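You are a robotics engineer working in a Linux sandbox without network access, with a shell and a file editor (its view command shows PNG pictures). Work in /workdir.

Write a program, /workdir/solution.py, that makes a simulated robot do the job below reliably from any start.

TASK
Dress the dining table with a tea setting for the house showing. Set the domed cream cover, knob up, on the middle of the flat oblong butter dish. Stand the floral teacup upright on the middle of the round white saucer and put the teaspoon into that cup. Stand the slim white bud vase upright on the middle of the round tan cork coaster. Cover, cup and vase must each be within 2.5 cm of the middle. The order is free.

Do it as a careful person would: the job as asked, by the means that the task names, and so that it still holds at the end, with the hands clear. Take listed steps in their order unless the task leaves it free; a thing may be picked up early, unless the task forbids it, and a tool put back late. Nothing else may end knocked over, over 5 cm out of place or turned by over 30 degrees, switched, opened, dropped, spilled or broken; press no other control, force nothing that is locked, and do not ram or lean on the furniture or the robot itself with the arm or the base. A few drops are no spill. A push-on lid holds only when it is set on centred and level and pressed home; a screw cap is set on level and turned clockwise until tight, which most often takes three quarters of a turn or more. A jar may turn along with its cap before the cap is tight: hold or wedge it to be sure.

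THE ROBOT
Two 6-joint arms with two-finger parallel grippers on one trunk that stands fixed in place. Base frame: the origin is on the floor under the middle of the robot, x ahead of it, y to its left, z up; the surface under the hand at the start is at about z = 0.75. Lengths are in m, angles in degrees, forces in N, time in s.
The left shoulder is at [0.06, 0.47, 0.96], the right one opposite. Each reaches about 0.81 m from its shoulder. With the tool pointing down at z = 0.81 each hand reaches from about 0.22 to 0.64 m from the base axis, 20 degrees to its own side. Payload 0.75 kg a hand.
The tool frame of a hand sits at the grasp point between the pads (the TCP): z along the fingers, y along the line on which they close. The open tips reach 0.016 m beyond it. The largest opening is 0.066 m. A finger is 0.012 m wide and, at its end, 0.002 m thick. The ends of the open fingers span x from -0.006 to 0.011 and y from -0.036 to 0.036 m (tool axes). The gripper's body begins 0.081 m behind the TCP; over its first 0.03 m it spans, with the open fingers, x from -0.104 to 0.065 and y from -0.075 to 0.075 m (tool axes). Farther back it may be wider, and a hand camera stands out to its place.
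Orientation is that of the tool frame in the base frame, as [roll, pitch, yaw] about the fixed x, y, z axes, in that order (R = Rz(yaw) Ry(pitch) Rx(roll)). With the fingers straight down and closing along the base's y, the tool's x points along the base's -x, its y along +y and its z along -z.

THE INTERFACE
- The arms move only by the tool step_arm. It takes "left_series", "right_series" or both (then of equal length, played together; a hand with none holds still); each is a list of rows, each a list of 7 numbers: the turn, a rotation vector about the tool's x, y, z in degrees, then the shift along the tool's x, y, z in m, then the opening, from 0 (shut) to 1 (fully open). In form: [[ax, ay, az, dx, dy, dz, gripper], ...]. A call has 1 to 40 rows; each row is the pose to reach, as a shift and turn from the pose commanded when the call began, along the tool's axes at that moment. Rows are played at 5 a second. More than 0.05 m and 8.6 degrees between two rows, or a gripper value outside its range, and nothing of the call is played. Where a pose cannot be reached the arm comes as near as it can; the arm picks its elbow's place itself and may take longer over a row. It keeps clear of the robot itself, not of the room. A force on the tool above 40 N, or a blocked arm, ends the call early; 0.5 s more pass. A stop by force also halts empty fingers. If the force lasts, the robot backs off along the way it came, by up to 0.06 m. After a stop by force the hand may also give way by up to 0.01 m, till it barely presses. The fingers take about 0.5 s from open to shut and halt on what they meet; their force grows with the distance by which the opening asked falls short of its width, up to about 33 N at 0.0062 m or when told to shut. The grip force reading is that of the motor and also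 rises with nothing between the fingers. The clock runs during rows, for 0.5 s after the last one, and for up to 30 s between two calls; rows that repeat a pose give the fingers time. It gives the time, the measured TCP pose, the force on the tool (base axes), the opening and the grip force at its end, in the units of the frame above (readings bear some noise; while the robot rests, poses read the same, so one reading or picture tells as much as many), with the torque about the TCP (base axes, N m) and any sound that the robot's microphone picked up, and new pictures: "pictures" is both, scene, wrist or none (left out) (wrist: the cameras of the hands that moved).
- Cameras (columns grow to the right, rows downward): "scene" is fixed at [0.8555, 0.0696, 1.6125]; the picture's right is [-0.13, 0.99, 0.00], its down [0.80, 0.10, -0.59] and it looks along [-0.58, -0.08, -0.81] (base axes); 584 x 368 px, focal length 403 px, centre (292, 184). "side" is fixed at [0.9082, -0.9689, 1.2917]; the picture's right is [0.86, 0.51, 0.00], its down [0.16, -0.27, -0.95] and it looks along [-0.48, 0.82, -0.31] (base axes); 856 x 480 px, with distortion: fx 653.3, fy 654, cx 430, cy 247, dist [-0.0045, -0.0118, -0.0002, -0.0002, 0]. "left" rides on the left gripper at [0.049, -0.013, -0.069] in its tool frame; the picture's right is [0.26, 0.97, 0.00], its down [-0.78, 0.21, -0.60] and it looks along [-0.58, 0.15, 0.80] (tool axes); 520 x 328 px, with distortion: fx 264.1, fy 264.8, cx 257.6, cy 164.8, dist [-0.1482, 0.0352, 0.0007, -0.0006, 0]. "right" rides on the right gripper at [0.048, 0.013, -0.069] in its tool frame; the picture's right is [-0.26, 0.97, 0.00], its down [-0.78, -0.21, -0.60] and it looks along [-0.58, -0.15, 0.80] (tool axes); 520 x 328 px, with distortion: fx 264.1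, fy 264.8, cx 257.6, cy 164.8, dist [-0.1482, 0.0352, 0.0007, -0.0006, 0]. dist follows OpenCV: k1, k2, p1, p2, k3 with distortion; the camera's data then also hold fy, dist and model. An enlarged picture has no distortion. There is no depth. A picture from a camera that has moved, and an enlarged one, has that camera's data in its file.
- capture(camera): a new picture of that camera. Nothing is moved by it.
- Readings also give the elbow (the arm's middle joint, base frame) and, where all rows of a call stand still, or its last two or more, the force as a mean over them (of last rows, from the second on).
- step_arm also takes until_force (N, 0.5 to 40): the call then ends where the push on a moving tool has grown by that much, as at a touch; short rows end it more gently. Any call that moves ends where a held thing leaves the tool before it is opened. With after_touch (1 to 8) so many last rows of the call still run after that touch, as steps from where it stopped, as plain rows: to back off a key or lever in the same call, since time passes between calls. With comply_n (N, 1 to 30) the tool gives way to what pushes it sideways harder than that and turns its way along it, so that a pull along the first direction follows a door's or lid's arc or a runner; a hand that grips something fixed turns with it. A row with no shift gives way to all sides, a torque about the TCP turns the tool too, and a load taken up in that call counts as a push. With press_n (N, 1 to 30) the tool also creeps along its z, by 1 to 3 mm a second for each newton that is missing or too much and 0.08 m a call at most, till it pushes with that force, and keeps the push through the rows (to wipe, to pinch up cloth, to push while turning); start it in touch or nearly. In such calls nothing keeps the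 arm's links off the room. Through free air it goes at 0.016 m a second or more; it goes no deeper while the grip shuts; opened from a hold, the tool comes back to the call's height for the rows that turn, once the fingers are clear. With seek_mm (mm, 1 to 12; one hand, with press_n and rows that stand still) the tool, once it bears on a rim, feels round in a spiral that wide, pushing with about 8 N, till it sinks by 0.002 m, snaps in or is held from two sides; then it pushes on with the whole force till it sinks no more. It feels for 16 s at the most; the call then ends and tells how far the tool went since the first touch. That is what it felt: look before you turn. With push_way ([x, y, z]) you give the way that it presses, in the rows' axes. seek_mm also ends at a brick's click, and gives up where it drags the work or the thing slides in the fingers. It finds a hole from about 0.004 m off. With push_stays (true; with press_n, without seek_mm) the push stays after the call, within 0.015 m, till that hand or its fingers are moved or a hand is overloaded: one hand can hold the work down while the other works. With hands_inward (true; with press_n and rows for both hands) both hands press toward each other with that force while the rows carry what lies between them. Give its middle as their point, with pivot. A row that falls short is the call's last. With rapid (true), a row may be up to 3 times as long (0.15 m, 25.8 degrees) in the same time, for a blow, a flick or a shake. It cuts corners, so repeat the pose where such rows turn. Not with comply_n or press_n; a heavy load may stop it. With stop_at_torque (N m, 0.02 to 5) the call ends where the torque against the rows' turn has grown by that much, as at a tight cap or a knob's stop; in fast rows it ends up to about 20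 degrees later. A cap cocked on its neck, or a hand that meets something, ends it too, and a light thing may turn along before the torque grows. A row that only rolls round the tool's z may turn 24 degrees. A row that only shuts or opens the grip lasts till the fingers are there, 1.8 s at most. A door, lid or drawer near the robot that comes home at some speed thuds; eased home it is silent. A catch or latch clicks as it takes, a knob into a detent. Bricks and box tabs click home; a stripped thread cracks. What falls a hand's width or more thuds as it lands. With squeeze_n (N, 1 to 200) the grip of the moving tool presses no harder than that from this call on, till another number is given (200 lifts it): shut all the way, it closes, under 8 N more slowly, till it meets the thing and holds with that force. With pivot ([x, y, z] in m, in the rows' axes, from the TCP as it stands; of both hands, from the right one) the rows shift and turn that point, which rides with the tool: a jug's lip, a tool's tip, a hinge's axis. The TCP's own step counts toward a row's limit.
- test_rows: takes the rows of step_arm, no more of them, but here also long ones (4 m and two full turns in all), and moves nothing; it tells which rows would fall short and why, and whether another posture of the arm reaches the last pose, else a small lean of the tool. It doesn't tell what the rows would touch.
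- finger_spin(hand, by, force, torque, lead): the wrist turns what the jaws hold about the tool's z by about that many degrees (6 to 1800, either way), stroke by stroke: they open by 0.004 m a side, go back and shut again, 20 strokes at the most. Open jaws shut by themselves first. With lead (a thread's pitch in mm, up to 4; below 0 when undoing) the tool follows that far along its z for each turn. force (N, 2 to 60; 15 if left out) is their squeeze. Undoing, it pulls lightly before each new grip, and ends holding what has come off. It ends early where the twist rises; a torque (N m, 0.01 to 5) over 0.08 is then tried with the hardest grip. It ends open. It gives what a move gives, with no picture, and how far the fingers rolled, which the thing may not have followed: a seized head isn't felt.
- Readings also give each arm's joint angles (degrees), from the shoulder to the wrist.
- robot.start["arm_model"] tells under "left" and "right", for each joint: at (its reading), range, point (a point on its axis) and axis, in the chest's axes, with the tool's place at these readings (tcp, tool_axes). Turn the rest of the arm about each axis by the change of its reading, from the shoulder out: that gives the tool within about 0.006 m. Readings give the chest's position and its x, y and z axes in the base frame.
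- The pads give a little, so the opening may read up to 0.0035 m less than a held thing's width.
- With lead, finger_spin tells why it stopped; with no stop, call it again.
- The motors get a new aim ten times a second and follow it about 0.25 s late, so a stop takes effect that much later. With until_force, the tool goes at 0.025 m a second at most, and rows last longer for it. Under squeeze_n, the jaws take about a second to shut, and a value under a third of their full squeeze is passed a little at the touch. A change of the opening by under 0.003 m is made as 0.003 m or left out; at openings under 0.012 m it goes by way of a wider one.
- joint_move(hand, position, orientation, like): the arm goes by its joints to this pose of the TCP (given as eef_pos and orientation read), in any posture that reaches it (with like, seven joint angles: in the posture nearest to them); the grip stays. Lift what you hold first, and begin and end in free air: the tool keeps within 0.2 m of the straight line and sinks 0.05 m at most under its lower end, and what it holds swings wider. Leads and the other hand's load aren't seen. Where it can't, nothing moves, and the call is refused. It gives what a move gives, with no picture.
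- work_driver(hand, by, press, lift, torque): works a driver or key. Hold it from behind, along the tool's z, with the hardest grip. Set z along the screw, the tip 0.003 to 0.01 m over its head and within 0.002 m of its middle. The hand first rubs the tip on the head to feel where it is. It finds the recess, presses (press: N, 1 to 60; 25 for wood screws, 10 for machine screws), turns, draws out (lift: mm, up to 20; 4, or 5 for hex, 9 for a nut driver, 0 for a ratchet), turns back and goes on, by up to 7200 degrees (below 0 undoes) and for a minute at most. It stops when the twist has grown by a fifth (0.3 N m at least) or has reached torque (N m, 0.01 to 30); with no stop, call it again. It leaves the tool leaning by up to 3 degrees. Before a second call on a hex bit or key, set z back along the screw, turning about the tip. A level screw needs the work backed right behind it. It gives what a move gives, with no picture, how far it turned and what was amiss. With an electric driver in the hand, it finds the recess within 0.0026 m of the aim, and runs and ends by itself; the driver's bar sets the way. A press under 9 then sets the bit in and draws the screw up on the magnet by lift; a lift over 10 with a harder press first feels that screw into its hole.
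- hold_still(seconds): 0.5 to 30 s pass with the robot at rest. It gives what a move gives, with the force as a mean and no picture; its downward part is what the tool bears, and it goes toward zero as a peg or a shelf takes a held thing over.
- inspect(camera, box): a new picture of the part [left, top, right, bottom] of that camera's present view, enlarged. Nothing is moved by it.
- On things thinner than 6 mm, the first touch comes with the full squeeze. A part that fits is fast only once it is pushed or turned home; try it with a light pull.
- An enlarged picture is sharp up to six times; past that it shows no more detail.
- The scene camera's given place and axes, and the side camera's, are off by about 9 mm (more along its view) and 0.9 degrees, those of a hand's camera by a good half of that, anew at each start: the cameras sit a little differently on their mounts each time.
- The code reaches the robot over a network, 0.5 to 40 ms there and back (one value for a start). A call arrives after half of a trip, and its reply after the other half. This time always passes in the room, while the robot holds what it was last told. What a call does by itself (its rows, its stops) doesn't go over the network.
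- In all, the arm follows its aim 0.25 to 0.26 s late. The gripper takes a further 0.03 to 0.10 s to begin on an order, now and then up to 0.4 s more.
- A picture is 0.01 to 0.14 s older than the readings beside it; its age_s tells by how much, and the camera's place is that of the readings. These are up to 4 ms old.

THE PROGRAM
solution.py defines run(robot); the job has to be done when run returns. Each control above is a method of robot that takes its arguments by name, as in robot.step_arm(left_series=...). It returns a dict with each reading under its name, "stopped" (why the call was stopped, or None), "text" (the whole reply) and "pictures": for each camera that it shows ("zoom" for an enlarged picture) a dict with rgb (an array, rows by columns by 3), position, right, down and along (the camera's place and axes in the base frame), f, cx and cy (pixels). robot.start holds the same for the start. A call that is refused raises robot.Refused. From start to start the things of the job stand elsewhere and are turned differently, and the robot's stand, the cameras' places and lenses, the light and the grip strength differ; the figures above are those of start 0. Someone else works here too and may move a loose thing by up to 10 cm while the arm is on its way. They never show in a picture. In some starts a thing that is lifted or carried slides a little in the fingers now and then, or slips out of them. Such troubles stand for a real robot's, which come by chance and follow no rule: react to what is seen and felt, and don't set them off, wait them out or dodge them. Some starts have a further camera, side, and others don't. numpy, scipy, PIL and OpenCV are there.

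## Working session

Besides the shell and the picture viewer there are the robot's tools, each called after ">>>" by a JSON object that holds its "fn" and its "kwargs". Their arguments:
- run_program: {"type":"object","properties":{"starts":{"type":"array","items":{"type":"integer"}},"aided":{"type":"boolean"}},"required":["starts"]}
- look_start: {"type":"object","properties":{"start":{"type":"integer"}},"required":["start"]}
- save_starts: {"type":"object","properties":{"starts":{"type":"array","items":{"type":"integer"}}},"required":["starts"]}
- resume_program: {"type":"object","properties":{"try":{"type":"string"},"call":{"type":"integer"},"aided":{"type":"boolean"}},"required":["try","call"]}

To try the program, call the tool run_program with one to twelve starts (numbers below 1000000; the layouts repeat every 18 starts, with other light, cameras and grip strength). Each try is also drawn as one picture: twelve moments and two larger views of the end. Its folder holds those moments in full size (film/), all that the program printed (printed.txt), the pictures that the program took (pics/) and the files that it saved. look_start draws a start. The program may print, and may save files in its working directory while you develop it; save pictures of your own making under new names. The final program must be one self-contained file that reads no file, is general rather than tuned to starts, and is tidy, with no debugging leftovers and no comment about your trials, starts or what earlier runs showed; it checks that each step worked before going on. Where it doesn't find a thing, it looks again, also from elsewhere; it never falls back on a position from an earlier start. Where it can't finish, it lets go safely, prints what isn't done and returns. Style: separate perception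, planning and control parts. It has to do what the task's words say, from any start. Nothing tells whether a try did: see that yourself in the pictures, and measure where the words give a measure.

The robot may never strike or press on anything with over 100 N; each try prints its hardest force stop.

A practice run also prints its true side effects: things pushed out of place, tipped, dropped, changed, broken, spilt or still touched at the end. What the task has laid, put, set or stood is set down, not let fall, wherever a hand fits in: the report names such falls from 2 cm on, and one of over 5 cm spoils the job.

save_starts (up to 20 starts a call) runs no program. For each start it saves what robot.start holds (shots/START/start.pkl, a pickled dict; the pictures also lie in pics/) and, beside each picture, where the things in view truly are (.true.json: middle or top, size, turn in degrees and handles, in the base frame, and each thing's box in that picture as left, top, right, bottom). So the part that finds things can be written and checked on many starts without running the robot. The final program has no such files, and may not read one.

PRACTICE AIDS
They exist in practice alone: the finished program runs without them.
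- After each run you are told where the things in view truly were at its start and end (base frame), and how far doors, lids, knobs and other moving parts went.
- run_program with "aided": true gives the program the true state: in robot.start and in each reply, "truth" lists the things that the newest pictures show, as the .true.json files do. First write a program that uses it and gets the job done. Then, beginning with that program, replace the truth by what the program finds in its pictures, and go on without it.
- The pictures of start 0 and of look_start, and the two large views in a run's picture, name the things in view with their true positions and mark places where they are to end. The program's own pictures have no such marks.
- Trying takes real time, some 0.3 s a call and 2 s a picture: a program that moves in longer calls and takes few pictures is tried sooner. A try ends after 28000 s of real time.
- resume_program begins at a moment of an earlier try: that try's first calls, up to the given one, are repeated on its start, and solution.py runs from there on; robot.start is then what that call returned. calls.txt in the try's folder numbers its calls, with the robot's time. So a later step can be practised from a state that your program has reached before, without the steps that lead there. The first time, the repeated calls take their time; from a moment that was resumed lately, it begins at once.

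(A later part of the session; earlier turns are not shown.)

```bash
cd /workdir && cat src/00_head.py src/10_shapes.py
```

```text
"""Lay a tea setting: cover on the butter dish, cup on the saucer, spoon in the cup, vase on the coaster.

Perception  fits the outlines of simple solid models to the edges in the pictures. The same fit
            gives the poses of the things, of the fixed cameras and of the hands, whose readings
            are some degrees off.
Planning    chooses hand, grasp and path from the arms' kinematics and the room that is free, with
            a stop on the table where no single hand reaches both ends.
Control     steers the soft arms by their readings, corrected by what the hand cameras see.
The task    looks before each step, checks it afterwards and repeats what did not work.
"""
import itertools

import cv2
import numpy as np
from scipy.spatial import ConvexHull
from scipy.spatial.transform import Rotation

TABLE_Z = 0.75
HANDS = ("left", "right")
UP = np.array([0.0, 0.0, 1.0])


# ======================================================================================
# Geometry
# ======================================================================================

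def frame(position=(0, 0, 0), rotation=None):
    pose = np.eye(4)
    pose[:3, 3] = position
    if rotation is not None:
        pose[:3, :3] = rotation
    return pose


def turn(axes, degrees):
    """Rotation matrix of turns about the fixed axes, in the order given."""
    return Rotation.from_euler(axes, degrees, degrees=True).as_matrix()


def standing(x, y, yaw=0.0, z=TABLE_Z):
    return frame((x, y, z), turn("z", yaw))


def inverse(pose):
    return frame(-pose[:3, :3].T @ pose[:3, 3], pose[:3, :3].T)


def carry(pose, points):
    return np.asarray(points) @ pose[:3, :3].T + pose[:3, 3]


def shifted(pose, shift):
    return frame(pose[:3, 3] + shift, pose[:3, :3])


def nudged(pose, twist):
    """The pose after a shift and a turn about its own origin, both in base axes."""
    return frame(pose[:3, 3] + twist[:3], cv2.Rodrigues(np.asarray(twist[3:], float))[0] @ pose[:3, :3])


def difference(pose, origin):
    """The twist for which nudged(origin, twist) is the pose."""
    rotvec = Rotation.from_matrix(pose[:3, :3] @ origin[:3, :3].T).as_rotvec()
    return np.concatenate([pose[:3, 3] - origin[:3, 3], rotvec])


def line(start, end, extra_turns=0):
    """Poses along the straight way after start up to end; what is upright at both stays upright."""
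    spin = np.radians(yaw_of(end @ inverse(start))) + 2 * np.pi * extra_turns
    rest = difference(nudged(end, [0, 0, 0, 0, 0, -spin]), start)
    count = int(max(length(rest[:3]) / 0.015, (length(rest[3:]) + abs(spin)) / 0.1)) + 1
    return [nudged(nudged(start, share * rest), [0, 0, 0, 0, 0, share * spin])
            for share in np.arange(1, count + 1) / count]


def yaw_of(pose):
    return np.degrees(np.arctan2(pose[1, 0], pose[0, 0]))


def tilt_of(pose):
    return np.degrees(np.arccos(np.clip(pose[2, 2], -1, 1)))


def wrapped(angle, period=360.0):
    return (angle + period / 2) % period - period / 2


def length(vectors):
    return np.linalg.norm(vectors, axis=-1)


def spread(shift, degrees):
    """Standard deviations of a twist; each part is one number or one for each axis."""
    return np.concatenate([np.ones(3) * shift, np.ones(3) * np.radians(degrees)])


def inset(points, corners):
    """How far the points lie inside the convex hull of the corners, seen from above."""
    sides = ConvexHull(corners[:, :2]).equations
    return -(points[..., :2] @ sides[:, :2].T + sides[:, 2]).max(-1)


def grid(*ranges):
    return np.array(list(itertools.product(*ranges)), float)


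def around(reach, step):
    """Evenly spaced numbers from -reach to reach, with zero among them."""
    count = int(round(reach / step))
    return np.arange(-count, count + 1) * step
# ======================================================================================
# Models of the things and of the robot (sizes in mm)
# ======================================================================================

class Solid:
    """The convex hull of some points."""

    def __init__(self, millimetres):
        hull = ConvexHull(np.asarray(millimetres, float) / 1000)
        self.corners = hull.points[hull.vertices]
        self.planes = np.unique(hull.equations.round(5), axis=0)
        self.centre = (self.corners.min(0) + self.corners.max(0)) / 2
        self.radius = length(self.corners - self.centre).max()
        self.edges = hull.points[hull.simplices[:, [0, 1, 1, 2, 2, 0]].reshape(-1, 2)]

    def gap(self, points, limit=0.05):
        """The least distance to the points, up to the limit; negative if one is inside."""
        near = points[length(points - self.centre) < self.radius + limit]
        if not len(near):
            return limit
        return min(limit, (near @ self.planes[:, :3].T + self.planes[:, 3]).max(1).min())

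    def hides(self, eye, points, margin):
        """For each point, whether the solid, grown by the margin, lies between it and the eye."""
        rays, hidden = points - eye, np.zeros(len(points), bool)
        near = length(np.cross(rays, self.centre - eye)) < (self.radius + margin) * length(rays)
        if near.any():
            outside = self.planes[:, :3] @ eye + self.planes[:, 3] - margin
            slope = rays[near] @ self.planes[:, :3].T
            crossing = -outside / np.where(abs(slope) < 1e-9, 1e-9, slope)
            enter = np.where(slope < 0, crossing, 0).max(1)
            hidden[near] = enter < np.where(slope < 0, 1, np.minimum(crossing, 1)).min(1)
        return hidden


class Vessel(Solid):
    """A round solid that is open at the top."""

    def hides(self, eye, points, margin):
        height, mouth = self.corners[:, 2].max(), length(self.corners[:, :2]).max()
        share = (eye[2] - height) / np.maximum(eye[2] - points[:, 2:], 1e-6)
        through = length((eye + share * (points - eye))[:, :2]) < mouth - 2 * margin
        return super().hides(eye, points, margin) & ~(through & (length(points[:, :2]) < mouth))


def ring(z, half_x, half_y=None, corner=None):
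    """A circle, or a rectangle with round corners, at height z."""
    half_y = half_x if half_y is None else half_y
    corner = half_y if corner is None else corner
    arcs = []
    for quarter, signs in enumerate([(1, 1), (-1, 1), (-1, -1), (1, -1)]):
        angles = np.radians(90 * quarter + np.linspace(0, 90, 9))
        middle = np.multiply(signs, (half_x - corner, half_y - corner))
        arcs.append(middle + corner * np.c_[np.cos(angles), np.sin(angles)])
    return np.c_[np.vstack(arcs), np.full(36, z)]


def loft(*rings, kind=Solid):
    return kind(np.vstack([ring(*sizes) for sizes in rings]))


def chain(sections):
    """The solids between each cross-section and the next."""
    return [Solid(np.vstack(pair)) for pair in zip(sections, sections[1:])]


def box(xs, ys, zs):
    return Solid(grid(xs, ys, zs))


class Shape:
    """Convex solids that make up a thing; its origin is the middle of its foot.

    rims:   rings that show as edges from above: the mouth, and a dark floor that is seen through it.
    period: the turn about z after which it looks the same; 0 if it is round.
    tone:   "white", "tan" or "dark or shiny".
    weight: its centre of mass.
    """

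    def __init__(self, solids, rims=(), period=360, tone="white", weight=(0, 0, 0)):
        self.solids, self.period, self.tone, self.weight = solids, period, tone, np.divide(weight, 1000)
        self.rims = [points / 1000 for points in rims]
        self.corners = np.vstack([solid.corners for solid in solids])
        self.height = self.corners[:, 2].max()
        self.radius = length(self.corners[:, :2]).max()
        self.inner = abs(self.corners[:, 1]).max()
        self.middle = (self.corners.min(0) + self.corners.max(0)) / 2 * (1, 1, 0)
        self.flat = self.height < 0.02
        edges = np.vstack([solid.edges for solid in solids])
        points = np.vstack([edges[:, 0] + t * (edges[:, 1] - edges[:, 0]) for t in np.linspace(0, 1, 20)])
        self.skin = points[np.unique(np.round(points / 0.007), axis=0, return_index=True)[1]]
        if period == 180:   # an oblong thing is given the room for square corners
            low, high = self.corners.min(0), self.corners.max(0)
            self.skin = np.vstack([self.skin, grid((low[0], high[0]), (low[1], high[1]), [low[2]])])


def cup_shape():
    ball = grid(*[(-1, 0, 1)] * 3)
    ball *= 3.4 / np.maximum(length(ball), 1)[:, None]
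    handle = [(42, 55), (57.6, 58.3), (65.3, 53.7), (68, 41.6), (53.4, 25), (36, 19.7)]
    body = [loft((0, 23.2), (7, 23.2)), loft((7, 23.2), (15, 34.6), (38.3, 42.2), (66, 44.3), kind=Vessel)]
    return Shape(body + chain([ball + (x, 0, z) for x, z in handle]), [ring(66, 44.3), ring(4, 19.5)],
                 weight=(4, 0, 30))


def spoon_shape():
    """The bowl is at +x."""
    stem = [(-70, 1.8, 1.8), (-66, 3.7, 1.3), (-50, 4.2, 0.7), (-20, 2.6, 6.1), (18, 1.6, 12.5), (26, 2.4, 11.5)]
    sections = [grid([x], (-half, half), (z - 1.1, z + 1.1)) for x, half, z in stem]
    cos, sin = np.cos(np.radians(np.arange(0, 360, 15))), np.sin(np.radians(np.arange(0, 360, 15)))
    bowl = [np.c_[47 + 23 * size * cos, 13.9 * size * sin * (1 - 0.07 * cos), np.full(24, z)]
            for size, z in ((1, 9.5), (0.7, 3.8), (0.3, 0))]
    return Shape(chain(sections) + [Solid(np.vstack(bowl))], tone="dark or shiny", weight=(22, 0, 7))


# In the order of the search: a thing with a plain outline comes after those that may be mistaken for it.
SHAPES = {
    "dish": Shape([loft((13, 94.7, 59, 30.5), (15, 94.7, 59, 30.5))], period=180),
    "saucer": Shape([loft((12.3, 71.4), (15.6, 69))], period=0),
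    "cover": Shape([loft((0, 75, 43, 17), (39.5, 72.8, 40.6, 17), (52.5, 63.7, 33, 13)),
                    loft((52, 6), (62, 5.5)),
                    loft((62, 5.5), (66, 11.5), (72, 10.5), (74.5, 6))], period=180, weight=(0, 0, 32)),
    "vase": Shape([loft((0, 22.3), (30, 30), (70, 27), (115, 13.6)),
                   loft((115, 13.6), (149, 16.5), (150, 15.5))], [ring(150, 12.8)], period=0, weight=(0, 0, 58)),
    "cup": cup_shape(),
    "coaster": Shape([loft((0, 49.6), (5, 49.6), (6, 47.7))], period=0, tone="tan"),
    "spoon": spoon_shape(),
}

FLOORS = {"dish": 0.006, "saucer": 0.005, "coaster": 0.006}       # the heights at which they bear a thing
BRIMS = {"dish": 0.013, "saucer": 0.036, "coaster": 0.001}        # the widths of the slopes around these floors
BASES = {"cover": "dish", "cup": "saucer", "spoon": "cup", "vase": "coaster"}
SPOON_BOWL, SPOON_TIP = np.array([0.047, 0, 0.005]), np.array([0.070, 0, 0.009])

# The ways in which a thing can rest on the table, the proper one first.
RESTS = {name: [np.eye(4)] for name in SHAPES}
RESTS["vase"].append(frame((-0.06, 0, 0.032), turn("y", 94)))
RESTS["spoon"].append(frame((0, 0, 0.015), turn("xy", (180, 4.3))))

FULL_OPENING = 0.066
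PAD_X = 0.003            # the middle of the pads, along the tool's x
TIP_Z = 0.016            # the ends of the fingers, along the tool's z
FINGER_TIP = Shape(chain([grid((-1.9, 7.9), (0, 2.3), [16]), grid((-20, 18), (5, 23.8), [-34])]),
                   tone="dark or shiny")
FINGER = FINGER_TIP.solids + chain([grid((-20, 18), (5, 23.8), [-34]), grid((-31, 29), (5, 31), [-54]),
                                    grid((-22, 22), (0, 31), [-81])])
HAND_BODY = [box((-32, 32), (-75, 75), (-81, -114)),
             box((-36, 30), (-27, 27), (-114, -215)),
             box((-112, -36), (-24, 24), (-98, -158))]
HAND_CAMERA = box((32, 66), (-27, 27), (-64, -100))
ARM_LINK = box((-20, 325), (-35, 35), (-35, 35))
SHELF = grid((0.12, 0.16, 0.2), around(0.6, 0.01), [0.83])     # points over the shelf that bears the arms, in m


def spoon_in_cup(azimuth, roll, leaning=False):
    """The spoon in the cup's frame: just over floor and rim as it is let go, or leaning on them."""
    slope, height = (49, 0.007) if leaning else (45, 0.011)
    rotation = turn("xyz", (roll, slope, azimuth))
    return frame(turn("z", azimuth) @ (0.017, 0, height) - rotation @ SPOON_TIP, rotation)


def finger_poses(opening):
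    """The two fingers in the tool frame."""
    return [frame((0, side * opening / 2, 0), np.diag([1.0, side, 1.0])) for side in (1, -1)]


def fingers(tool, opening):
    """The fingers as bodies, which are pairs of a solid and its pose."""
    return [(solid, tool @ pose) for pose in finger_poses(opening) for solid in FINGER]


def gripper(tool, opening):
    return fingers(tool, opening) + [(solid, tool) for solid in HAND_BODY + [HAND_CAMERA]]


def bodies_of(name, pose):
    return [(solid, pose) for solid in SHAPES[name].solids]


def lowest(name, pose):
    return carry(pose, SHAPES[name].corners)[:, 2].min()


def floor_under(points, poses, margin=0.0):
    """The height of the table, or of a flat thing on it that is grown by the margin, under each point."""
    heights = np.full(len(points), TABLE_Z)
    for name in FLOORS:
        if name in poses and length(points[:, :2] - poses[name][:2, 3]).min() < SHAPES[name].radius + margin:
            depth = inset(points, carry(poses[name], SHAPES[name].corners))
            heights += (depth > -margin) * np.interp(depth, (0, BRIMS[name]), (SHAPES[name].height, FLOORS[name]))
    return heights
```

```bash
cd /workdir && cat src/35_planning.py
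```

```text
# ======================================================================================
# Planning
# ======================================================================================

OPENINGS = {"cover": 0.052, "vase": 0.066, "cup": 0.036, "spoon": 0.032}    # of the fingers on the way in and out
# Things are carried low, so that one that slips comes to no harm, yet so that it would drop clear of the fingers.
CARRY_HEIGHTS = {"cover": 0.025, "vase": 0.04, "cup": 0.03, "spoon": 0.02}  # of the lowest point over the table
RISES = (0, 0.012, 0.025, 0.045, 0.075, 0.11, 0.15)                         # by which they may pass over others
OVER_CUP = 0.095
HOVER_Z = TABLE_Z + 0.185              # a hand whose lowest point is here passes over everything
MARGINS = (0.025, 0.012)               # kept from other things; the first that gives a plan is taken
# Settings of the planner, tried in this order.
EASY = ((15, 15, False), (7, 15, False), (7, 12, False))
EFFORTS = EASY + ((7, 7, False), (7, 7, True), (3, 3, True))
TOLERANCE = 0.018                      # from the middle: what the task allows, less the error of the measurement
NEAR = 0.055                           # the length of the last, straight part of the way to a grasp


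def tool_at(point, depth, azimuth, tilt, roll=0):
    """A tool that leans from the vertical and has the point between its pads, at the depth along its z."""
    rotation = turn("yxz", (180 - tilt, roll, azimuth))
    return frame(point - rotation @ (PAD_X, 0, depth), rotation)


def rim_grasp(bearing, side, tilt):
    """One finger in the cup and one outside, leaning so that the inner one lies along the wall."""
    return tool_at(turn("z", bearing) @ (0.0412, 0, 0.046), 0.014, bearing + 90 * side, tilt, 10 * side)


def stem_grasps(point, tilts, rolls):
    """The fingertips on either side of a point of the spoon's stem and a little below it, whichever face is up."""
    grasps = []
    for rest, azimuth, tilt, roll in itertools.product(RESTS["spoon"], (0, 180), tilts, rolls):
        x, y, z = carry(rest, point)
        tips = (x, y, max(z - 0.007, 0.005 * np.sin(np.radians(abs(tilt)))))
        grasps.append(inverse(rest) @ tool_at(tips, TIP_Z, azimuth, tilt, roll))
    return grasps


def axis_grasps(height, tilts):
    return [tool_at((0, 0, height), 0.005, azimuth, tilt) for azimuth in range(0, 360, 15) for tilt in tilts]


# Tool poses in the frame of each thing. The awkward ones are for things that have fallen or lie far out.
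GRASPS = {
    "cover": axis_grasps(0.067, (0, 15, 30, 40, 50, 57)),
    "vase": axis_grasps(0.126, (0, 15, 30, 45, 60)),
    "cup": [rim_grasp(bearing, side, tilt)
            for bearing in range(60, 301, 15) for side in (1, -1) for tilt in (-15, 0, 15, 30)],
    "spoon": stem_grasps((-0.030, 0, 0.004), range(-30, 41, 10), [0]),
}
AWKWARD_GRASPS = {
    "cover": [],
    "vase": axis_grasps(0.065, (-135, -115, -90, -65, 50, 65, 90, 115, 135)),
    "cup": [rim_grasp(bearing, side, 42) for bearing in range(60, 301, 15) for side in (1, -1)],
    "spoon": stem_grasps((-0.030, 0, 0.004), range(-45, 46, 15), (-25, -13, 0, 13, 25)) +
             stem_grasps((-0.052, 0, 0.001), (-25, 0, 25), (-15, 0, 15)),
}


def seats(name, poses):
    """The poses in which a thing is where the task wants it; a handle counts a little toward its middle."""
    base = poses[BASES[name]]
    if name == "spoon":
        return np.array([base @ spoon_in_cup(azimuth, roll) for azimuth in range(0, 360, 15) for roll in (0, 180)])
    yaws = yaw_of(base) + np.arange(0, 360, SHAPES[name].period if name == "cover" else 15)
    return np.array([standing(*base[:2, 3], yaw, TABLE_Z + FLOORS[BASES[name]]) @ frame(-0.25 * SHAPES[name].middle)
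                     for yaw in yaws])


def is_stopover(name, goal):
    """Seats lie higher than the bare table."""
    return lowest(name, goal) < TABLE_Z + 0.003


def backed_off(tool, distance):
    """The tool drawn back, halfway between its own axis and straight up."""
    way = UP - tool[:3, 2]
    return shifted(tool, distance * way / length(way))


def within_reach(hand, tool):
    """The pose, drawn toward the shoulder at its height if it is too far for the arm."""
    for _ in range(12):
        if hand.joints_for(tool)[0][2] > np.radians(32) and hand.arm.spare_reach(tool) > 0:
            break
        inward = -hand.arm.wrist_offset(tool) * (1, 1, 0)
        tool = shifted(tool, 0.008 * inward / length(inward))
    return tool


def bottom(bodies):
    return min(carry(pose, solid.corners)[:, 2].min() for solid, pose in bodies)


def room_below(tool, opening, poses):
    """How far the fingers are over the table, or over a flat thing."""
    points = np.vstack([carry(tool @ finger, FINGER_TIP.skin) for finger in finger_poses(opening)])
    return (points[:, 2] - floor_under(points, poses, 0.003)).min()


def clears_shelf(hand, tool):
    """The robot keeps its hands off its own shelf, going by their readings."""
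    if tool[0, 3] > 0.42:
        return True
    reading = hand.arm.tool(hand.joints_for(tool)[0])
    return all(solid.gap(carry(inverse(pose), SHELF)) > 0.004 for solid, pose in gripper(reading, 0.03))


def opening_for(name, tool, poses):
    """How far the fingers open for a grasp; less for the spoon where it lies close to a rim."""
    cramped = name == "spoon" and room_below(tool, OPENINGS[name], poses) < -0.003
    return 0.018 if cramped else OPENINGS[name]


def way_out(name, pose, poses):
    """The shift along the table that frees a thing which may reach under the rim of the dish or the saucer."""
    points, shift = carry(pose, SHAPES[name].corners), np.zeros(3)
    for base in [base for base in ("dish", "saucer") if base in poses and SHAPES[name].flat]:
        depths = inset(points, carry(poses[base], SHAPES[base].corners))
        if -0.006 < depths.max() < 0.02:
            away = (points[depths.argmax()] - poses[base][:3, 3]) * (1, 1, 0)
            shift += (depths.max() + 0.008) * away / length(away)
    return shift


def hover_over(hand, tool):
    """A pose over everything, from which the hand's camera has the grasp in view."""
    near = backed_off(tool, NEAR)
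    rise = max(0.0, HOVER_Z - bottom(gripper(near, FULL_OPENING)))
    way = -tool[:3, 2] * (1, 1, 0) + max(-tool[2, 2], 0.7) * UP
    return within_reach(hand, shifted(near, rise * way / way[2]))


def raised(hand, tool, name, grip, height):
    return within_reach(hand, shifted(tool, (TABLE_Z + height - lowest(name, tool @ grip)) * UP))


def least_height(name, pose, poses):
    """The height at which a thing is carried here if nothing is in its way; a spoon comes out of the cup."""
    over_cup = name == "spoon" and "cup" in poses and length((carry(pose, SPOON_BOWL) - poses["cup"][:3, 3])[:2]) < 0.04
    return OVER_CUP if over_cup else CARRY_HEIGHTS[name]


def strain(hand, tools, reserve):
    """How awkward the tool poses are; infinite where the arm has less than the reserve, in degrees, left.

    A nearly straight elbow counts most: there the joints' friction reads as a force that stops the arm.
    """
    joints, within = hand.joints_for(tools)
    _, elevation, bend, roll, pitch, twist = np.moveaxis(np.degrees(joints), -1, 0)
    tilt = np.degrees(np.arccos(np.clip(-tools[..., 2, 2], -1, 1)))
    cost = (tilt / 35) ** 2 + (np.maximum(50 - bend, 0) / 13) ** 2 + (np.maximum(35 - pitch, 0) / 12) ** 2
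    cost += (np.maximum(38 - bend, 0) / 3) ** 2 + (roll / 100) ** 2 + (twist / 150) ** 4
    spare = (joints > JOINT_LOW + np.radians(reserve) * np.array([1, 0.3, 2, 1, 0.5, 1])).all(-1)
    return np.where(within & spare & (joints < JOINT_HIGH - np.radians(reserve)).all(-1), cost, np.inf)


def repeats(hand, tools):
    """How often the hand has already tried to grasp at about these tool poses."""
    return sum((length(tools[:, :3, 3] - tried[:3, 3]) < 0.015) &
               (np.sum(tools[:, :3, :3] * tried[:3, :3], (1, 2)) > 1 + 2 * np.cos(np.radians(20)))
               for tried in hand.tried)


class Room:
    """The things that a hand and its load must keep clear of."""

    def __init__(self, poses, without=()):
        self.points = np.vstack([np.zeros((0, 3))] + [carry(pose, SHAPES[name].skin)
                                                      for name, pose in poses.items() if name not in without])

    def clears(self, bodies, margin):
        return all(solid.gap(carry(inverse(pose), self.points), margin) >= margin for solid, pose in bodies)


class Planner:
    """Plans among the things as they rest now, or as they would if some were moved.

    take_reserve, put_reserve: the degrees that the joints keep from their limits at either end of a transfer.
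    awkward: whether the awkward grasps may be used, and things other than the spoon be carried high.
    """

    def __init__(self, scene, take_reserve=2, put_reserve=2, awkward=True, moved=None):
        self.scene, self.take_reserve, self.put_reserve, self.awkward = scene, take_reserve, put_reserve, awkward
        self.poses = {**scene.poses, **(moved or {})}

    def room_around(self, name):
        """A thing that has gone missing may well be where it was."""
        return Room({**self.scene.unseen, **self.poses}, [name, *riders(name, self.poses)])

    def hand_fits(self, hand, name, pose, grasp, margin):
        """Whether the open hand can come to and go from a grasp of the thing at this pose."""
        others = Room({**self.poses, **placed(name, pose, riders(name, self.poses))}, [name, *FLOORS])
        itself, tool = Room({name: pose}), pose @ grasp
        near = backed_off(tool, NEAR)
        tools = [tool, backed_off(tool, NEAR / 2), near] + line(near, hover_over(hand, tool))[1::2]
        joints, within = hand.joints_for(tools)
        if not within.all() or abs(np.diff(joints, axis=0)).max() > 0.6:
            return False
        opening = opening_for(name, tool, self.poses)
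        if room_below(tool, opening, self.poses) < -0.003 or not others.clears(fingers(tool, 0), 0.3 * margin):
            return False
        for step, at in zip(tools, joints):
            body = [(solid, step) for solid in HAND_BODY + [HAND_CAMERA]] + [(ARM_LINK, hand.arm.links(at)[1])]
            if not (bottom(body) > TABLE_Z + 0.025 and others.clears(body, margin) and itself.clears(body, 0.007)
                    and others.clears(fingers(step, opening), 0.3 * margin) and clears_shelf(hand, step)):
                return False
        return True

    def free_height(self, hand, name, grip, tool, room, margin):
        """The least height at which the hand can hold the thing over this place."""
        rises = RISES if self.awkward or name == "spoon" else RISES[:4]
        for height in least_height(name, tool @ grip, self.poses) + np.array(rises):
            there = raised(hand, tool, name, grip, height)
            if room.clears(bodies_of(name, there @ grip) + gripper(there, 0.03), margin) and clears_shelf(hand, there):
                return height
        return np.inf

    def carry_paths(self, hand, name, grip, start, end, margin):
        """Paths of the tool that carry a thing from start to just over end, rising only where they must."""
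        def reachable(tools):
            joints, within = hand.joints_for(tools)
            return within.all() and abs(np.diff(joints, axis=0)).max() < 0.6

        room = self.room_around(name)
        sideways = np.cross(UP, end[:3, 3] - start[:3, 3]) / max(apart(start, end), 1e-6)
        for bow, turns in itertools.product((0, 0.05, -0.05, 0.1, -0.1), (0, 1, -1)):
            course = [start] + line(start, end, turns)
            steps = np.arange(len(course))
            course = [shifted(tool, bow * sideways * np.sin(np.pi * step / steps[-1]))
                      for step, tool in zip(steps, course)]
            if not reachable([raised(hand, tool, name, grip, 0.06) for tool in course]):
                continue
            needs = np.array([self.free_height(hand, name, grip, tool, room,
                                               min(margin, 0.004 + 0.15 * min(apart(tool, start), apart(tool, end))))
                              for tool in course])
            needs[-1] = max(needs[-1], lowest(name, end @ grip) - TABLE_Z + 0.025)
            if np.isfinite(needs).all():
                heights = (needs - 0.015 * np.maximum(abs(steps[:, None] - steps) - 1, 0)).max(1)
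                path = [raised(hand, tool, name, grip, height) for tool, height in zip(course, heights)]
                path = line(start, path[0]) + path[1:]
                if reachable(path):
                    yield path

    def risk(self, hand, path):
        """A stretched arm may stop; a slip does more harm from high up, onto a dish or near the table's edge."""
        name, total = hand.held, 0.6 * np.maximum(np.radians(42) - hand.joints_for(path)[0][:, 2], 0).sum()
        for pose in path @ hand.grip:
            corners = carry(pose, SHAPES[name].corners)
            height = corners[:, 2].min() - TABLE_Z
            total += height + 2 * max(0.0, height - 0.05) + 2 * (floor_under(corners, self.poses).max() - TABLE_Z)
            total += max(0.0, 0.05 - inset(carry(pose, SHAPES[name].weight), self.scene.table_points))
        return total

    def safest_path(self, hand, goal):
        """The path with the least risk that takes the held thing to just over the goal, else one over everything."""
        name, grip, end = hand.held, hand.grip, goal @ inverse(hand.grip)
        options = [(weight * self.risk(hand, path), path) for margin, weight in zip(MARGINS, (1, 1.25))
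                   for path in self.carry_paths(hand, name, grip, hand.pose, end, margin)]
        if options:
            return min(options, key=lambda option: option[0])[1]
        first, last = (raised(hand, tool, name, grip, HOVER_Z - TABLE_Z) for tool in (hand.pose, end))
        return line(hand.pose, first) + line(first, last)

    def transfer(self, name, start, goals, grasps):
        """The easiest way to take a thing from start to one of the goals: hand, grasp and goal.

        grasps maps each hand to the grasps that it may use. start is None for a thing that is held.
        """
        options, tall = [], Room(self.poses, [name, *riders(name, self.poses), *FLOORS, BASES[name]])
        goals = goals[[tall.clears(bodies_of(name, goal), 0.003) for goal in goals]]
        for hand, choice in grasps.items():
            costs = strain(hand, goals[:, None] @ choice, self.put_reserve)
            if start is not None:
                costs = costs + strain(hand, start @ choice, self.take_reserve) + 1.5 * repeats(hand, start @ choice)
            facing = (hand.pose if start is None else start @ choice)[..., :3, 1]
            costs = costs + 0.2 * (1 - np.sum((goals[:, None] @ choice)[..., :3, 1] * facing, -1))
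            options += [(costs[goal, grasp], hand, grasp, goal) for goal, grasp in np.argwhere(np.isfinite(costs))]
        options.sort(key=lambda option: option[0])
        for margin, worse_by in zip(MARGINS, (2, 10 if self.awkward else 4)):
            takes, paths_tried = {}, 0
            for _, hand, index, goal in [option for option in options if option[0] < options[0][0] + worse_by]:
                grasp, goal = grasps[hand][index], goals[goal]
                if (hand, index) not in takes:
                    takes[hand, index] = start is None or self.hand_fits(hand, name, start, grasp, margin)
                if takes[hand, index] and self.hand_fits(hand, name, goal, grasp, margin):
                    tool = hand.pose if start is None else start @ grasp
                    if any(self.carry_paths(hand, name, inverse(grasp), tool, goal @ grasp, margin)):
                        return hand, grasp, goal
                    paths_tried += 1
                    if paths_tried > 5:
                        break
        return None

    def all_grasps(self, name):
        grasps = np.array(GRASPS[name] + AWKWARD_GRASPS[name] * self.awkward)
        return {hand: grasps for hand in self.scene.hands.values()}

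    def possible_grasps(self, name):
        """The grasps with which each hand can take the thing where it rests."""
        pose = self.poses[name]
        reachable = {hand: choice[np.isfinite(strain(hand, pose @ choice, self.take_reserve))]
                     for hand, choice in self.all_grasps(name).items()}
        return {hand: choice[[self.hand_fits(hand, name, pose, grasp, MARGINS[-1]) for grasp in choice]]
                for hand, choice in reachable.items()}

    def has_room(self, name, place, margin):
        """Whether the thing, with all that is under and over it, is clear of the others."""
        return (inset(self.room_around(name).points, carry(place, SHAPES[name].skin)) < -margin).all()

    def places(self, name, pose):
        """Poses all over the table: the right way up and, if the thing is not, also as it lies."""
        spots = grid(np.arange(0.2, 0.8, 0.025), np.arange(-0.5, 0.5, 0.025))
        spots = spots[inset(spots, self.scene.table_points) > 0.6 * SHAPES[name].radius]
        turns = [(yaw, RESTS[name][0]) for yaw in range(0, SHAPES[name].period or 1, 30)]
        turns += [(yaw, rest) for yaw in range(0, 360, 30) for rest in RESTS[name][1:] if tilt_of(pose) > 45]
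        return np.reshape([standing(x, y, yaw) @ rest for x, y in spots for yaw, rest in turns], (-1, 4, 4))

    def stopovers(self, name, start, grasps, places):
        """Those of the places that are free and from which a hand can take the thing to its seat, the best first."""
        def costs(hand, choice, at_other_end):
            useful = np.isfinite(at_other_end)
            both = strain(hand, places[:, None] @ choice[useful], self.put_reserve) + at_other_end[useful]
            return both.min(1, initial=np.inf)

        goals, any_grasp = seats(name, self.poses), self.all_grasps(name)
        there = [costs(hand, choice, np.zeros(1) if start is None else strain(hand, start @ choice, self.take_reserve))
                 for hand, choice in grasps.items()]
        onward = [costs(hand, choice, strain(hand, goals[:, None] @ choice, self.put_reserve).min(0))
                  for hand, choice in any_grasp.items()]
        total = np.min(there, 0) + np.min(onward, 0)
        order = [index for index in np.argsort(total) if np.isfinite(total[index])]
        for margin in MARGINS:
            free = (places[index] for index in order if self.has_room(name, places[index], margin))
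            for place in itertools.islice(free, 0, 30, 3):
                if self.transfer(name, place, goals, any_grasp):
                    yield place

    def to_stopover(self, name, start, grasps, places):
        legs = (self.transfer(name, start, place[None], grasps)
                for place in self.stopovers(name, start, grasps, places))
        return next(filter(None, legs), None)

    def plan(self, name):
        """A transfer of a resting thing to its seat, or else to a stopover."""
        start = self.poses[name]
        return (self.transfer(name, start, seats(name, self.poses), self.all_grasps(name)) or
                self.to_stopover(name, start, self.possible_grasps(name), self.places(name, start)))

    def goal_of_held(self, hand, intended):
        """Where the held thing is to go: to the stopover that was intended, if it was one and is still free."""
        name, grasps = hand.held, {hand: inverse(hand.grip)[None]}
        stopover = is_stopover(name, intended) and self.has_room(name, intended, 0.005)
        leg = self.transfer(name, None, intended[None], grasps) if stopover else None
        if not leg and BASES[name] in self.poses:
            leg = (self.transfer(name, None, seats(name, self.poses), grasps) or
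                   self.to_stopover(name, None, grasps, self.places(name, hand.pose @ hand.grip)))
        return leg[2] if leg else None

    def aside(self, name, spot, distance):
        """A transfer that takes a thing at least this far from a spot."""
        places = self.places(name, self.poses[name])
        places = places[length(places[:, :2, 3] - spot[:2, 3]) > distance]
        return self.to_stopover(name, self.poses[name], self.possible_grasps(name), places)


def is_done(name, poses):
    if name not in poses or BASES[name] not in poses:
        return False
    pose, base = poses[name], poses[BASES[name]]
    if name == "spoon":
        return in_cup(pose, poses)
    askew = name == "cover" and abs(wrapped(yaw_of(pose) - yaw_of(base), 180)) > 15
    off = max(apart(pose, base), apart(pose @ frame(SHAPES[name].middle), base))
    return off < TOLERANCE and tilt_of(pose) < 8 and not askew


class Agenda:
    """Chooses the next step: a thing with the hand, grasp and goal for it."""

    def __init__(self, scene):
        self.scene, self.order = scene, list(BASES)
        self.tries, self.rooms_made = dict.fromkeys(BASES, 0), dict.fromkeys(BASES, 0)

    def open_steps(self):
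        return [name for name in self.order if not is_done(name, self.scene.poses)]

    def advance(self):
        """A step that brings a thing to its place, or nearer to it.

        Things that were often tried wait, as does the spoon for the cup, and so do hard steps: they may get easier.
        """
        def rank(trial):
            name, effort = trial
            waits = 2 if name == "spoon" and "cup" in names else effort not in EASY
            return self.tries[name] // 3, 0 if self.rooms_made[name] else waits

        names = [name for name in self.open_steps() if {name, BASES[name]} <= set(self.scene.poses)]
        for name, effort in sorted(itertools.product(names, EFFORTS), key=rank):
            plan = Planner(self.scene, *effort).plan(name)
            if plan:
                self.tries[name] += 1
                return name, *plan
        return None

    def make_room(self):
        """A step that takes away what blocks a thing, or may hide one that was dropped. That thing then goes first."""
        poses, dropped = self.scene.poses, self.scene.dropped
        for name in self.open_steps():
            spot = poses.get(name, dropped.get(name))
            if spot is None or BASES[name] not in poses or self.rooms_made[name] >= (2 if name in poses else 1):
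                continue
            near = [other for other in BASES if other in poses and BASES[other] in poses and other != name
                    and not SHAPES[other].flat and apart(poses[other], spot) < SHAPES[other].radius + 0.1]
            near.sort(key=lambda other: apart(poses[other], spot))
            for other, effort, distance in itertools.product(near, (EFFORTS[0], EFFORTS[-1]), (0.2, 0.14)):
                plan = Planner(self.scene, *effort).aside(other, spot, distance)
                if plan and (name not in poses or Planner(self.scene, *EFFORTS[-1], moved={other: plan[2]}).plan(name)):
                    self.order.sort(key=lambda first: first != name)
                    self.tries[name], self.rooms_made[name] = 0, self.rooms_made[name] + 1
                    return other, *plan
        return None
```

```bash
cd /workdir && cat src/40_control.py src/50_task.py
```

```text
# ======================================================================================
# Control
# ======================================================================================

FRICTION = np.radians([0.12, 0.85, 0.35, 0.15, 0.3, 0.15])   # the lead that keeps each joint moving
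ROW_SHIFT, ROW_TURN = 0.028, np.radians(6.0)                 # the most that a row moves at full pace
SQUEEZE = 30
HELD_WIDTHS = {"cover": (0.008, 0.030), "vase": (0.018, 0.061), "cup": (0.0012, 0.009), "spoon": (0.0012, 0.013)}


class Setback(Exception):
    """A step did not go as planned."""


class Hand:
    """One arm with its gripper and camera.

    Its true pose is that of the joint readings plus errors: six joint offsets and a twist for the rest.
    A Kalman filter learns them from the pictures.
    """

    def __init__(self, robot, side):
        self.robot, self.side, self.arm = robot, side, Arm(robot.start, side)
        self.errors = np.zeros(12)
        self.covariance = np.diag(np.r_[np.radians([2, 2, 3, 3, 3, 4]), spread((0.008, 0.008, 0.004), 0.5)] ** 2)
        self.sag, self.friction = np.zeros(6), FRICTION.copy()
        self.opening, self.held, self.grip = FULL_OPENING, None, None
        self.tried = []        # the poses at which it has set out to grasp
        self._read(robot.start)
        self.command = self.arm.tool(self.joints)
        picture = robot.start["pictures"].get(side) or robot.capture(camera=side)["pictures"][side]
        self.mount = true_mount(picture, inverse(self.command) @ camera_pose(picture), self.width)

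    def _read(self, reply):
        reading = frame(reply[self.side + "_eef_pos"], turn("xyz", reply[self.side + "_orientation"]))
        self.joints, self.width = self.arm.joints(reading), reply[self.side + "_gripper_width"]

    # ---- where it truly is

    def pose_at(self, joints):
        return nudged(self.arm.tool(joints + self.errors[:6]), self.errors[6:])

    @property
    def pose(self):
        return self.pose_at(self.joints)

    def joints_for(self, poses):
        """The joint readings at which the tool truly is at these poses, and whether it can get there."""
        tools = np.array(poses)
        tools[..., :3, 3] -= self.errors[6:9]
        tools[..., :3, :3] = cv2.Rodrigues(-self.errors[9:])[0] @ tools[..., :3, :3]
        joints = self.arm.joints(tools) - self.errors[:6]
        within = (joints > JOINT_LOW).all(-1) & (joints < JOINT_HIGH).all(-1)
        return joints, within & (self.arm.spare_reach(tools) > 0.001)

    def bodies(self):
        upper, fore, _ = self.arm.links(self.joints + self.errors[:6])
        return gripper(self.pose, self.width) + [(ARM_LINK, upper), (ARM_LINK, fore)]

    def _sensitivity(self):
        columns = [difference(self.pose_at(self.joints + step), self.pose) / 1e-4 for step in 1e-4 * np.eye(6)]
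        return np.c_[np.transpose(columns), np.eye(6)]

    def belief(self):
        sensitivity = self._sensitivity()
        return Belief(self.pose, sensitivity @ self.covariance @ sensitivity.T)

    def learn(self, belief):
        """Take over what a fit has made of this hand's belief."""
        gain = self.covariance @ self._sensitivity().T @ belief.weight
        self.errors += gain @ difference(belief.pose, belief.prior)
        self.errors[6:] += difference(belief.pose, self.pose)
        self.covariance -= gain @ (np.linalg.inv(belief.weight) - belief.covariance) @ gain.T
        self.forget(0.1)

    def forget(self, amount):
        """The errors change with posture and load; an amount of 1 stands for a long move."""
        self.covariance[6:, 6:] += amount * np.diag(spread(0.003, 0.8) ** 2)

    # ---- moves

    def _play(self, aims, **options):
        """Command the joint values, one row each."""
        for first in range(0, len(aims), 40):
            tools = [self.arm.tool(aim) for aim in aims[first:first + 40]]
            steps = [inverse(self.command) @ tool for tool in tools]
            rows = [[*Rotation.from_matrix(step[:3, :3]).as_rotvec(degrees=True), *step[:3, 3],
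                     self.opening / FULL_OPENING] for step in steps]
            try:
                reply = self.robot.step_arm(**{self.side + "_series": np.array(rows).tolist()}, **options)
            except self.robot.Refused as refusal:
                raise self._halted(refusal) from refusal
            self._read(reply)
            self.command = tools[-1]
            if reply["stopped"] or "out of reach" in reply["text"]:
                raise self._halted(reply["stopped"] or "a row was out of its reach")

    def _halted(self, reason):
        """The arm now holds itself about where it is; in doubt, aim a little high."""
        self.command, self.sag = self.arm.tool(self.joints), FRICTION * (0, 1, 0, 0, 0, 0)
        return Setback(f"the {self.side} arm did not finish a move: {reason}")

    def _follow(self, path, pace, touching=False):
        """Ease along a path of joint readings, leading each joint by its friction, and learn how it lags."""
        path = np.vstack([self.joints, path])
        tools = [self.arm.tool(joints) for joints in path]
        steps = np.array([difference(after, before) for before, after in zip(tools, tools[1:])])
        effort = np.cumsum(np.r_[0, np.maximum(length(steps[:, :3]) / ROW_SHIFT, length(steps[:, 3:]) / ROW_TURN)])
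        time = np.linspace(0, 1, int(1.3 * effort[-1] / pace) + 3)
        eased = effort[-1] * (time - 0.3 * np.sin(2 * np.pi * time) / (2 * np.pi))
        course = np.transpose([np.interp(eased, effort, values) for values in path.T])
        aims, way = [], np.zeros(6)
        for before, after in zip(course, course[1:]):
            way = np.clip(way + np.clip((after - before) / np.radians(0.15), -1, 1), -1, 1)
            aims.append(after + self.sag + self.friction * way)
        aims += [aims[-1], course[-1] + self.sag]
        self._play(np.maximum(aims, JOINT_LOW - np.radians([5, 0, 5, 5, 5, 5])))
        self.forget(effort[-1] / 15)
        if not touching:
            lag = np.clip(course[-1] - self.joints, -0.03, 0.03)
            self.sag = np.clip(self.sag + 0.65 * lag, -0.1, 0.1)
            self.friction = np.clip(self.friction + 0.2 * lag * way, 0.5 * FRICTION, 2 * FRICTION)

    def swing(self, pose):
        """Go to the pose by the joints' shortest way."""
        joints = np.clip(self.joints_for(pose)[0], JOINT_LOW, JOINT_HIGH)
        self._follow(np.linspace(self.joints, joints, 20)[1:], 1.0)

    def go(self, poses, pace, touching=False):
        """Go through the poses, as near to each as the joints allow."""
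        joints = np.unwrap(np.vstack([self.joints, self.joints_for(poses)[0]]), axis=0)[1:]
        self._follow(np.clip(joints, JOINT_LOW, JOINT_HIGH), pace, touching)

    def reach(self, pose, pace=0.5, tolerance=0.0012):
        """Go straight to the pose, and correct till the hand is there or proves to be blocked."""
        sag, far, gaps = self.sag, tolerance + 0.004, []
        for _ in range(5):
            miss = difference(pose, self.pose)
            gaps.append(length(miss[:3]))
            if gaps[-1] < tolerance and length(miss[3:]) < 10 * tolerance:
                return
            if len(gaps) > 2 and gaps[-1] > max(far, 0.8 * gaps[-2]):
                break
            self.go(line(self.pose, pose), pace)
        if length(difference(pose, self.pose)[:3]) > far:
            self.sag = sag
            raise Setback(f"the {self.side} hand does not get where it is sent")

    def open(self, opening):
        self.opening = opening
        self._play([self.joints + self.sag] * 3)

    def shut(self):
        self.opening = 0.0
        self._play([self.joints + self.sag] * 7, squeeze_n=SQUEEZE)

    def feels(self, name):
        """Whether the shut fingers are as far apart as this thing keeps them."""
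        least, most = HELD_WIDTHS[name]
        return least < self.width < most
# ======================================================================================
# The task
# ======================================================================================

STEPS = {"cover": "set the cover on the butter dish", "cup": "stand the cup on the saucer",
         "spoon": "put the spoon into the cup", "vase": "stand the vase on the coaster"}
ROUNDS = 20              # of looking at the table and moving one thing
CARRY_TRIES = 4
# Where the left hand waits and looks from (x, y, z, azimuth); the right one mirrors it.
VIEWPOINTS = [(0.30, 0.46, 1.08, -72), (0.28, 0.20, 1.08, -15), (0.50, 0.30, 1.08, -90), (0.30, 0.40, 1.08, -20)]


def disturbed(before, now):
    """Whether any thing has gone, or is so far from where it was that a plan no longer holds."""
    changes = [difference(now[name], before[name]) for name in before if name in now]
    return len(changes) < len(before) or any(length(change[:3]) > 0.015 or length(change[3:]) > 0.25
                                             for change in changes)


def withdraw(hand, viewpoint=0):
    """Rise clear of the things with empty fingers, and go to a viewpoint."""
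    if hand.opening == 0:
        hand.open(min(hand.width + 0.03, FULL_OPENING))
    if bottom(gripper(hand.pose, hand.width)) < HOVER_Z - 0.02:
        near = within_reach(hand, backed_off(hand.pose, NEAR))
        hand.go(line(hand.pose, near) + line(near, hover_over(hand, hand.pose)), 0.6)
    x, y, z, azimuth = VIEWPOINTS[viewpoint % len(VIEWPOINTS)]
    mirror = 1 if hand.side == "left" else -1
    place = tool_at((x, mirror * y, z), 0, mirror * azimuth, 5)
    if length(difference(place, hand.pose)[:3]) > 0.05 or hand.opening < FULL_OPENING:
        hand.opening = FULL_OPENING
        hand.swing(place)


def pick_up(scene, hand, name, grasp):
    """Close in on a thing, looking at each stage, and grip it."""
    planned = dict(scene.poses)

    def target():
        if not scene.look(hand, name):
            scene.refute(name)
        if disturbed(planned, scene.poses):
            raise Setback(f"the table has changed on the way to the {name}")
        return scene.poses[name] @ grasp

    hand.tried.append(planned[name] @ grasp)
    hand.opening = opening_for(name, planned[name] @ grasp, planned)
    hand.swing(hover_over(hand, planned[name] @ grasp))
    hand.reach(backed_off(target(), NEAR), 0.6, 0.003)
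    flat = SHAPES[name].flat
    hand.reach(shifted(target(), 0.006 * flat * UP), 0.3)
    tool = target()
    hand.reach(shifted(tool, 0.004 * flat * UP), 0.2)
    if flat:   # the fingertips go down to what it lies on
        room = min(room_below(tool, opening, scene.poses) for opening in (0.01, hand.opening))
        drop = np.clip(room, 0, 0.012) + 0.0035
        hand.go(line(hand.pose, shifted(tool, -drop * UP)), 0.1, touching=True)
    hand.shut()
    if not hand.feels(name):
        raise Setback(f"the fingers missed the {name}")
    scene.picked_up(hand, name)
    hand.forget(0.5)


def lift(scene, hand):
    name, pose = hand.held, hand.pose @ hand.grip
    height = least_height(name, pose, scene.poses)
    height += floor_under(carry(pose, SHAPES[name].corners), scene.poses).max() - TABLE_Z
    if lowest(name, pose) < TABLE_Z + height - 0.005:
        sideways = way_out(name, pose, scene.poses)
        if sideways.any():
            hand.go(line(hand.pose, shifted(hand.pose, sideways + 0.005 * UP)), 0.2, touching=True)
        hand.reach(raised(hand, hand.pose, name, hand.grip, height), 0.3, 0.008)


def check_hold(scene, hand, point=None):
    if not (hand.feels(hand.held) and scene.look(hand, hand.held, point)):
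        raise Setback(f"the {hand.held} is not in the fingers as it was")


def bring(scene, hand, intended):
    """Carry the held thing till it is just over its seat, or over a stopover; gives that goal."""
    name, planned, planner = hand.held, dict(scene.poses), Planner(scene)
    goal = planner.goal_of_held(hand, intended)
    if goal is None:
        raise Setback(f"there is no way to carry the {name}")

    def checked(goal):
        check_hold(scene, hand, goal[:3, 3])
        if disturbed(planned, scene.poses):
            raise Setback(f"the table has changed on the way with the {name}")
        if is_stopover(name, goal):
            return goal
        return min(seats(name, scene.poses), key=lambda seat: length(difference(seat, goal)))

    hand.go(planner.safest_path(hand, goal), 0.6)
    goal = checked(goal)
    hand.reach(shifted(goal, 0.015 * UP) @ inverse(hand.grip), 0.3, 0.002)
    return checked(goal)


def set_down(scene, hand, goal):
    """Lower the held thing till it rests at the goal, let go and see where it is."""
    name = hand.held
    hand.reach(shifted(goal, 0.004 * UP) @ inverse(hand.grip), 0.2)
    hand.go(line(hand.pose, shifted(goal, -0.002 * UP) @ inverse(hand.grip)), 0.1, touching=True)
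    let_go(scene, hand)
    scene.look(hand, name, goal[:3, 3])


def let_go(scene, hand):
    opening = opening_for(hand.held, hand.pose, scene.poses)
    scene.released(hand)
    hand.open(opening)
    hand.forget(0.5)


def put_back(scene, hand):
    """Take the held thing to where it came from, and set it down as it hangs."""
    name = hand.held
    hand.go(Planner(scene).safest_path(hand, scene.last_seen[name]), 0.6)
    corners = carry(hand.pose @ hand.grip, SHAPES[name].corners)
    drop = (corners[:, 2] - floor_under(corners, scene.poses)).min() + 0.002
    hand.go(line(hand.pose, shifted(hand.pose, -drop * UP)), 0.2, touching=True)


def deliver(scene, hand, intended):
    """Set the held thing down at its goal or, failing that, where it came from. The hand ends empty."""
    name = hand.held
    for attempt in range(CARRY_TRIES + 1):
        try:
            if attempt == CARRY_TRIES:
                put_back(scene, hand)
                break
            lift(scene, hand)
            check_hold(scene, hand)
            return set_down(scene, hand, bring(scene, hand, intended))
        except Setback as setback:
            print(setback)
        if not hand.held:
            return
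        hand.shut()
        if not hand.feels(name):
            scene.lost(hand)
            raise Setback(f"the {name} has slipped from the fingers")
    let_go(scene, hand)


def run(robot):
    hands = {side: Hand(robot, side) for side in HANDS}
    scene = Scene(robot, hands)
    agenda, fruitless = Agenda(scene), 0
    for rounds_left in range(ROUNDS, -1, -1):
        try:
            for hand in hands.values():
                withdraw(hand, fruitless)
            scene.survey()
            if not agenda.open_steps() or fruitless == len(VIEWPOINTS) or not rounds_left:
                break
            step = agenda.advance() or (agenda.make_room() if fruitless else None)
            fruitless = 0 if step else fruitless + 1
            if step:
                name, hand, grasp, goal = step
                for other in hands.values():
                    withdraw(other)
                pick_up(scene, hand, name, grasp)
                deliver(scene, hand, goal)
        except Setback as setback:
            print(setback)
    for name, step in STEPS.items():
        print(("done: " if is_done(name, scene.poses) else "NOT done: ") + step)
```

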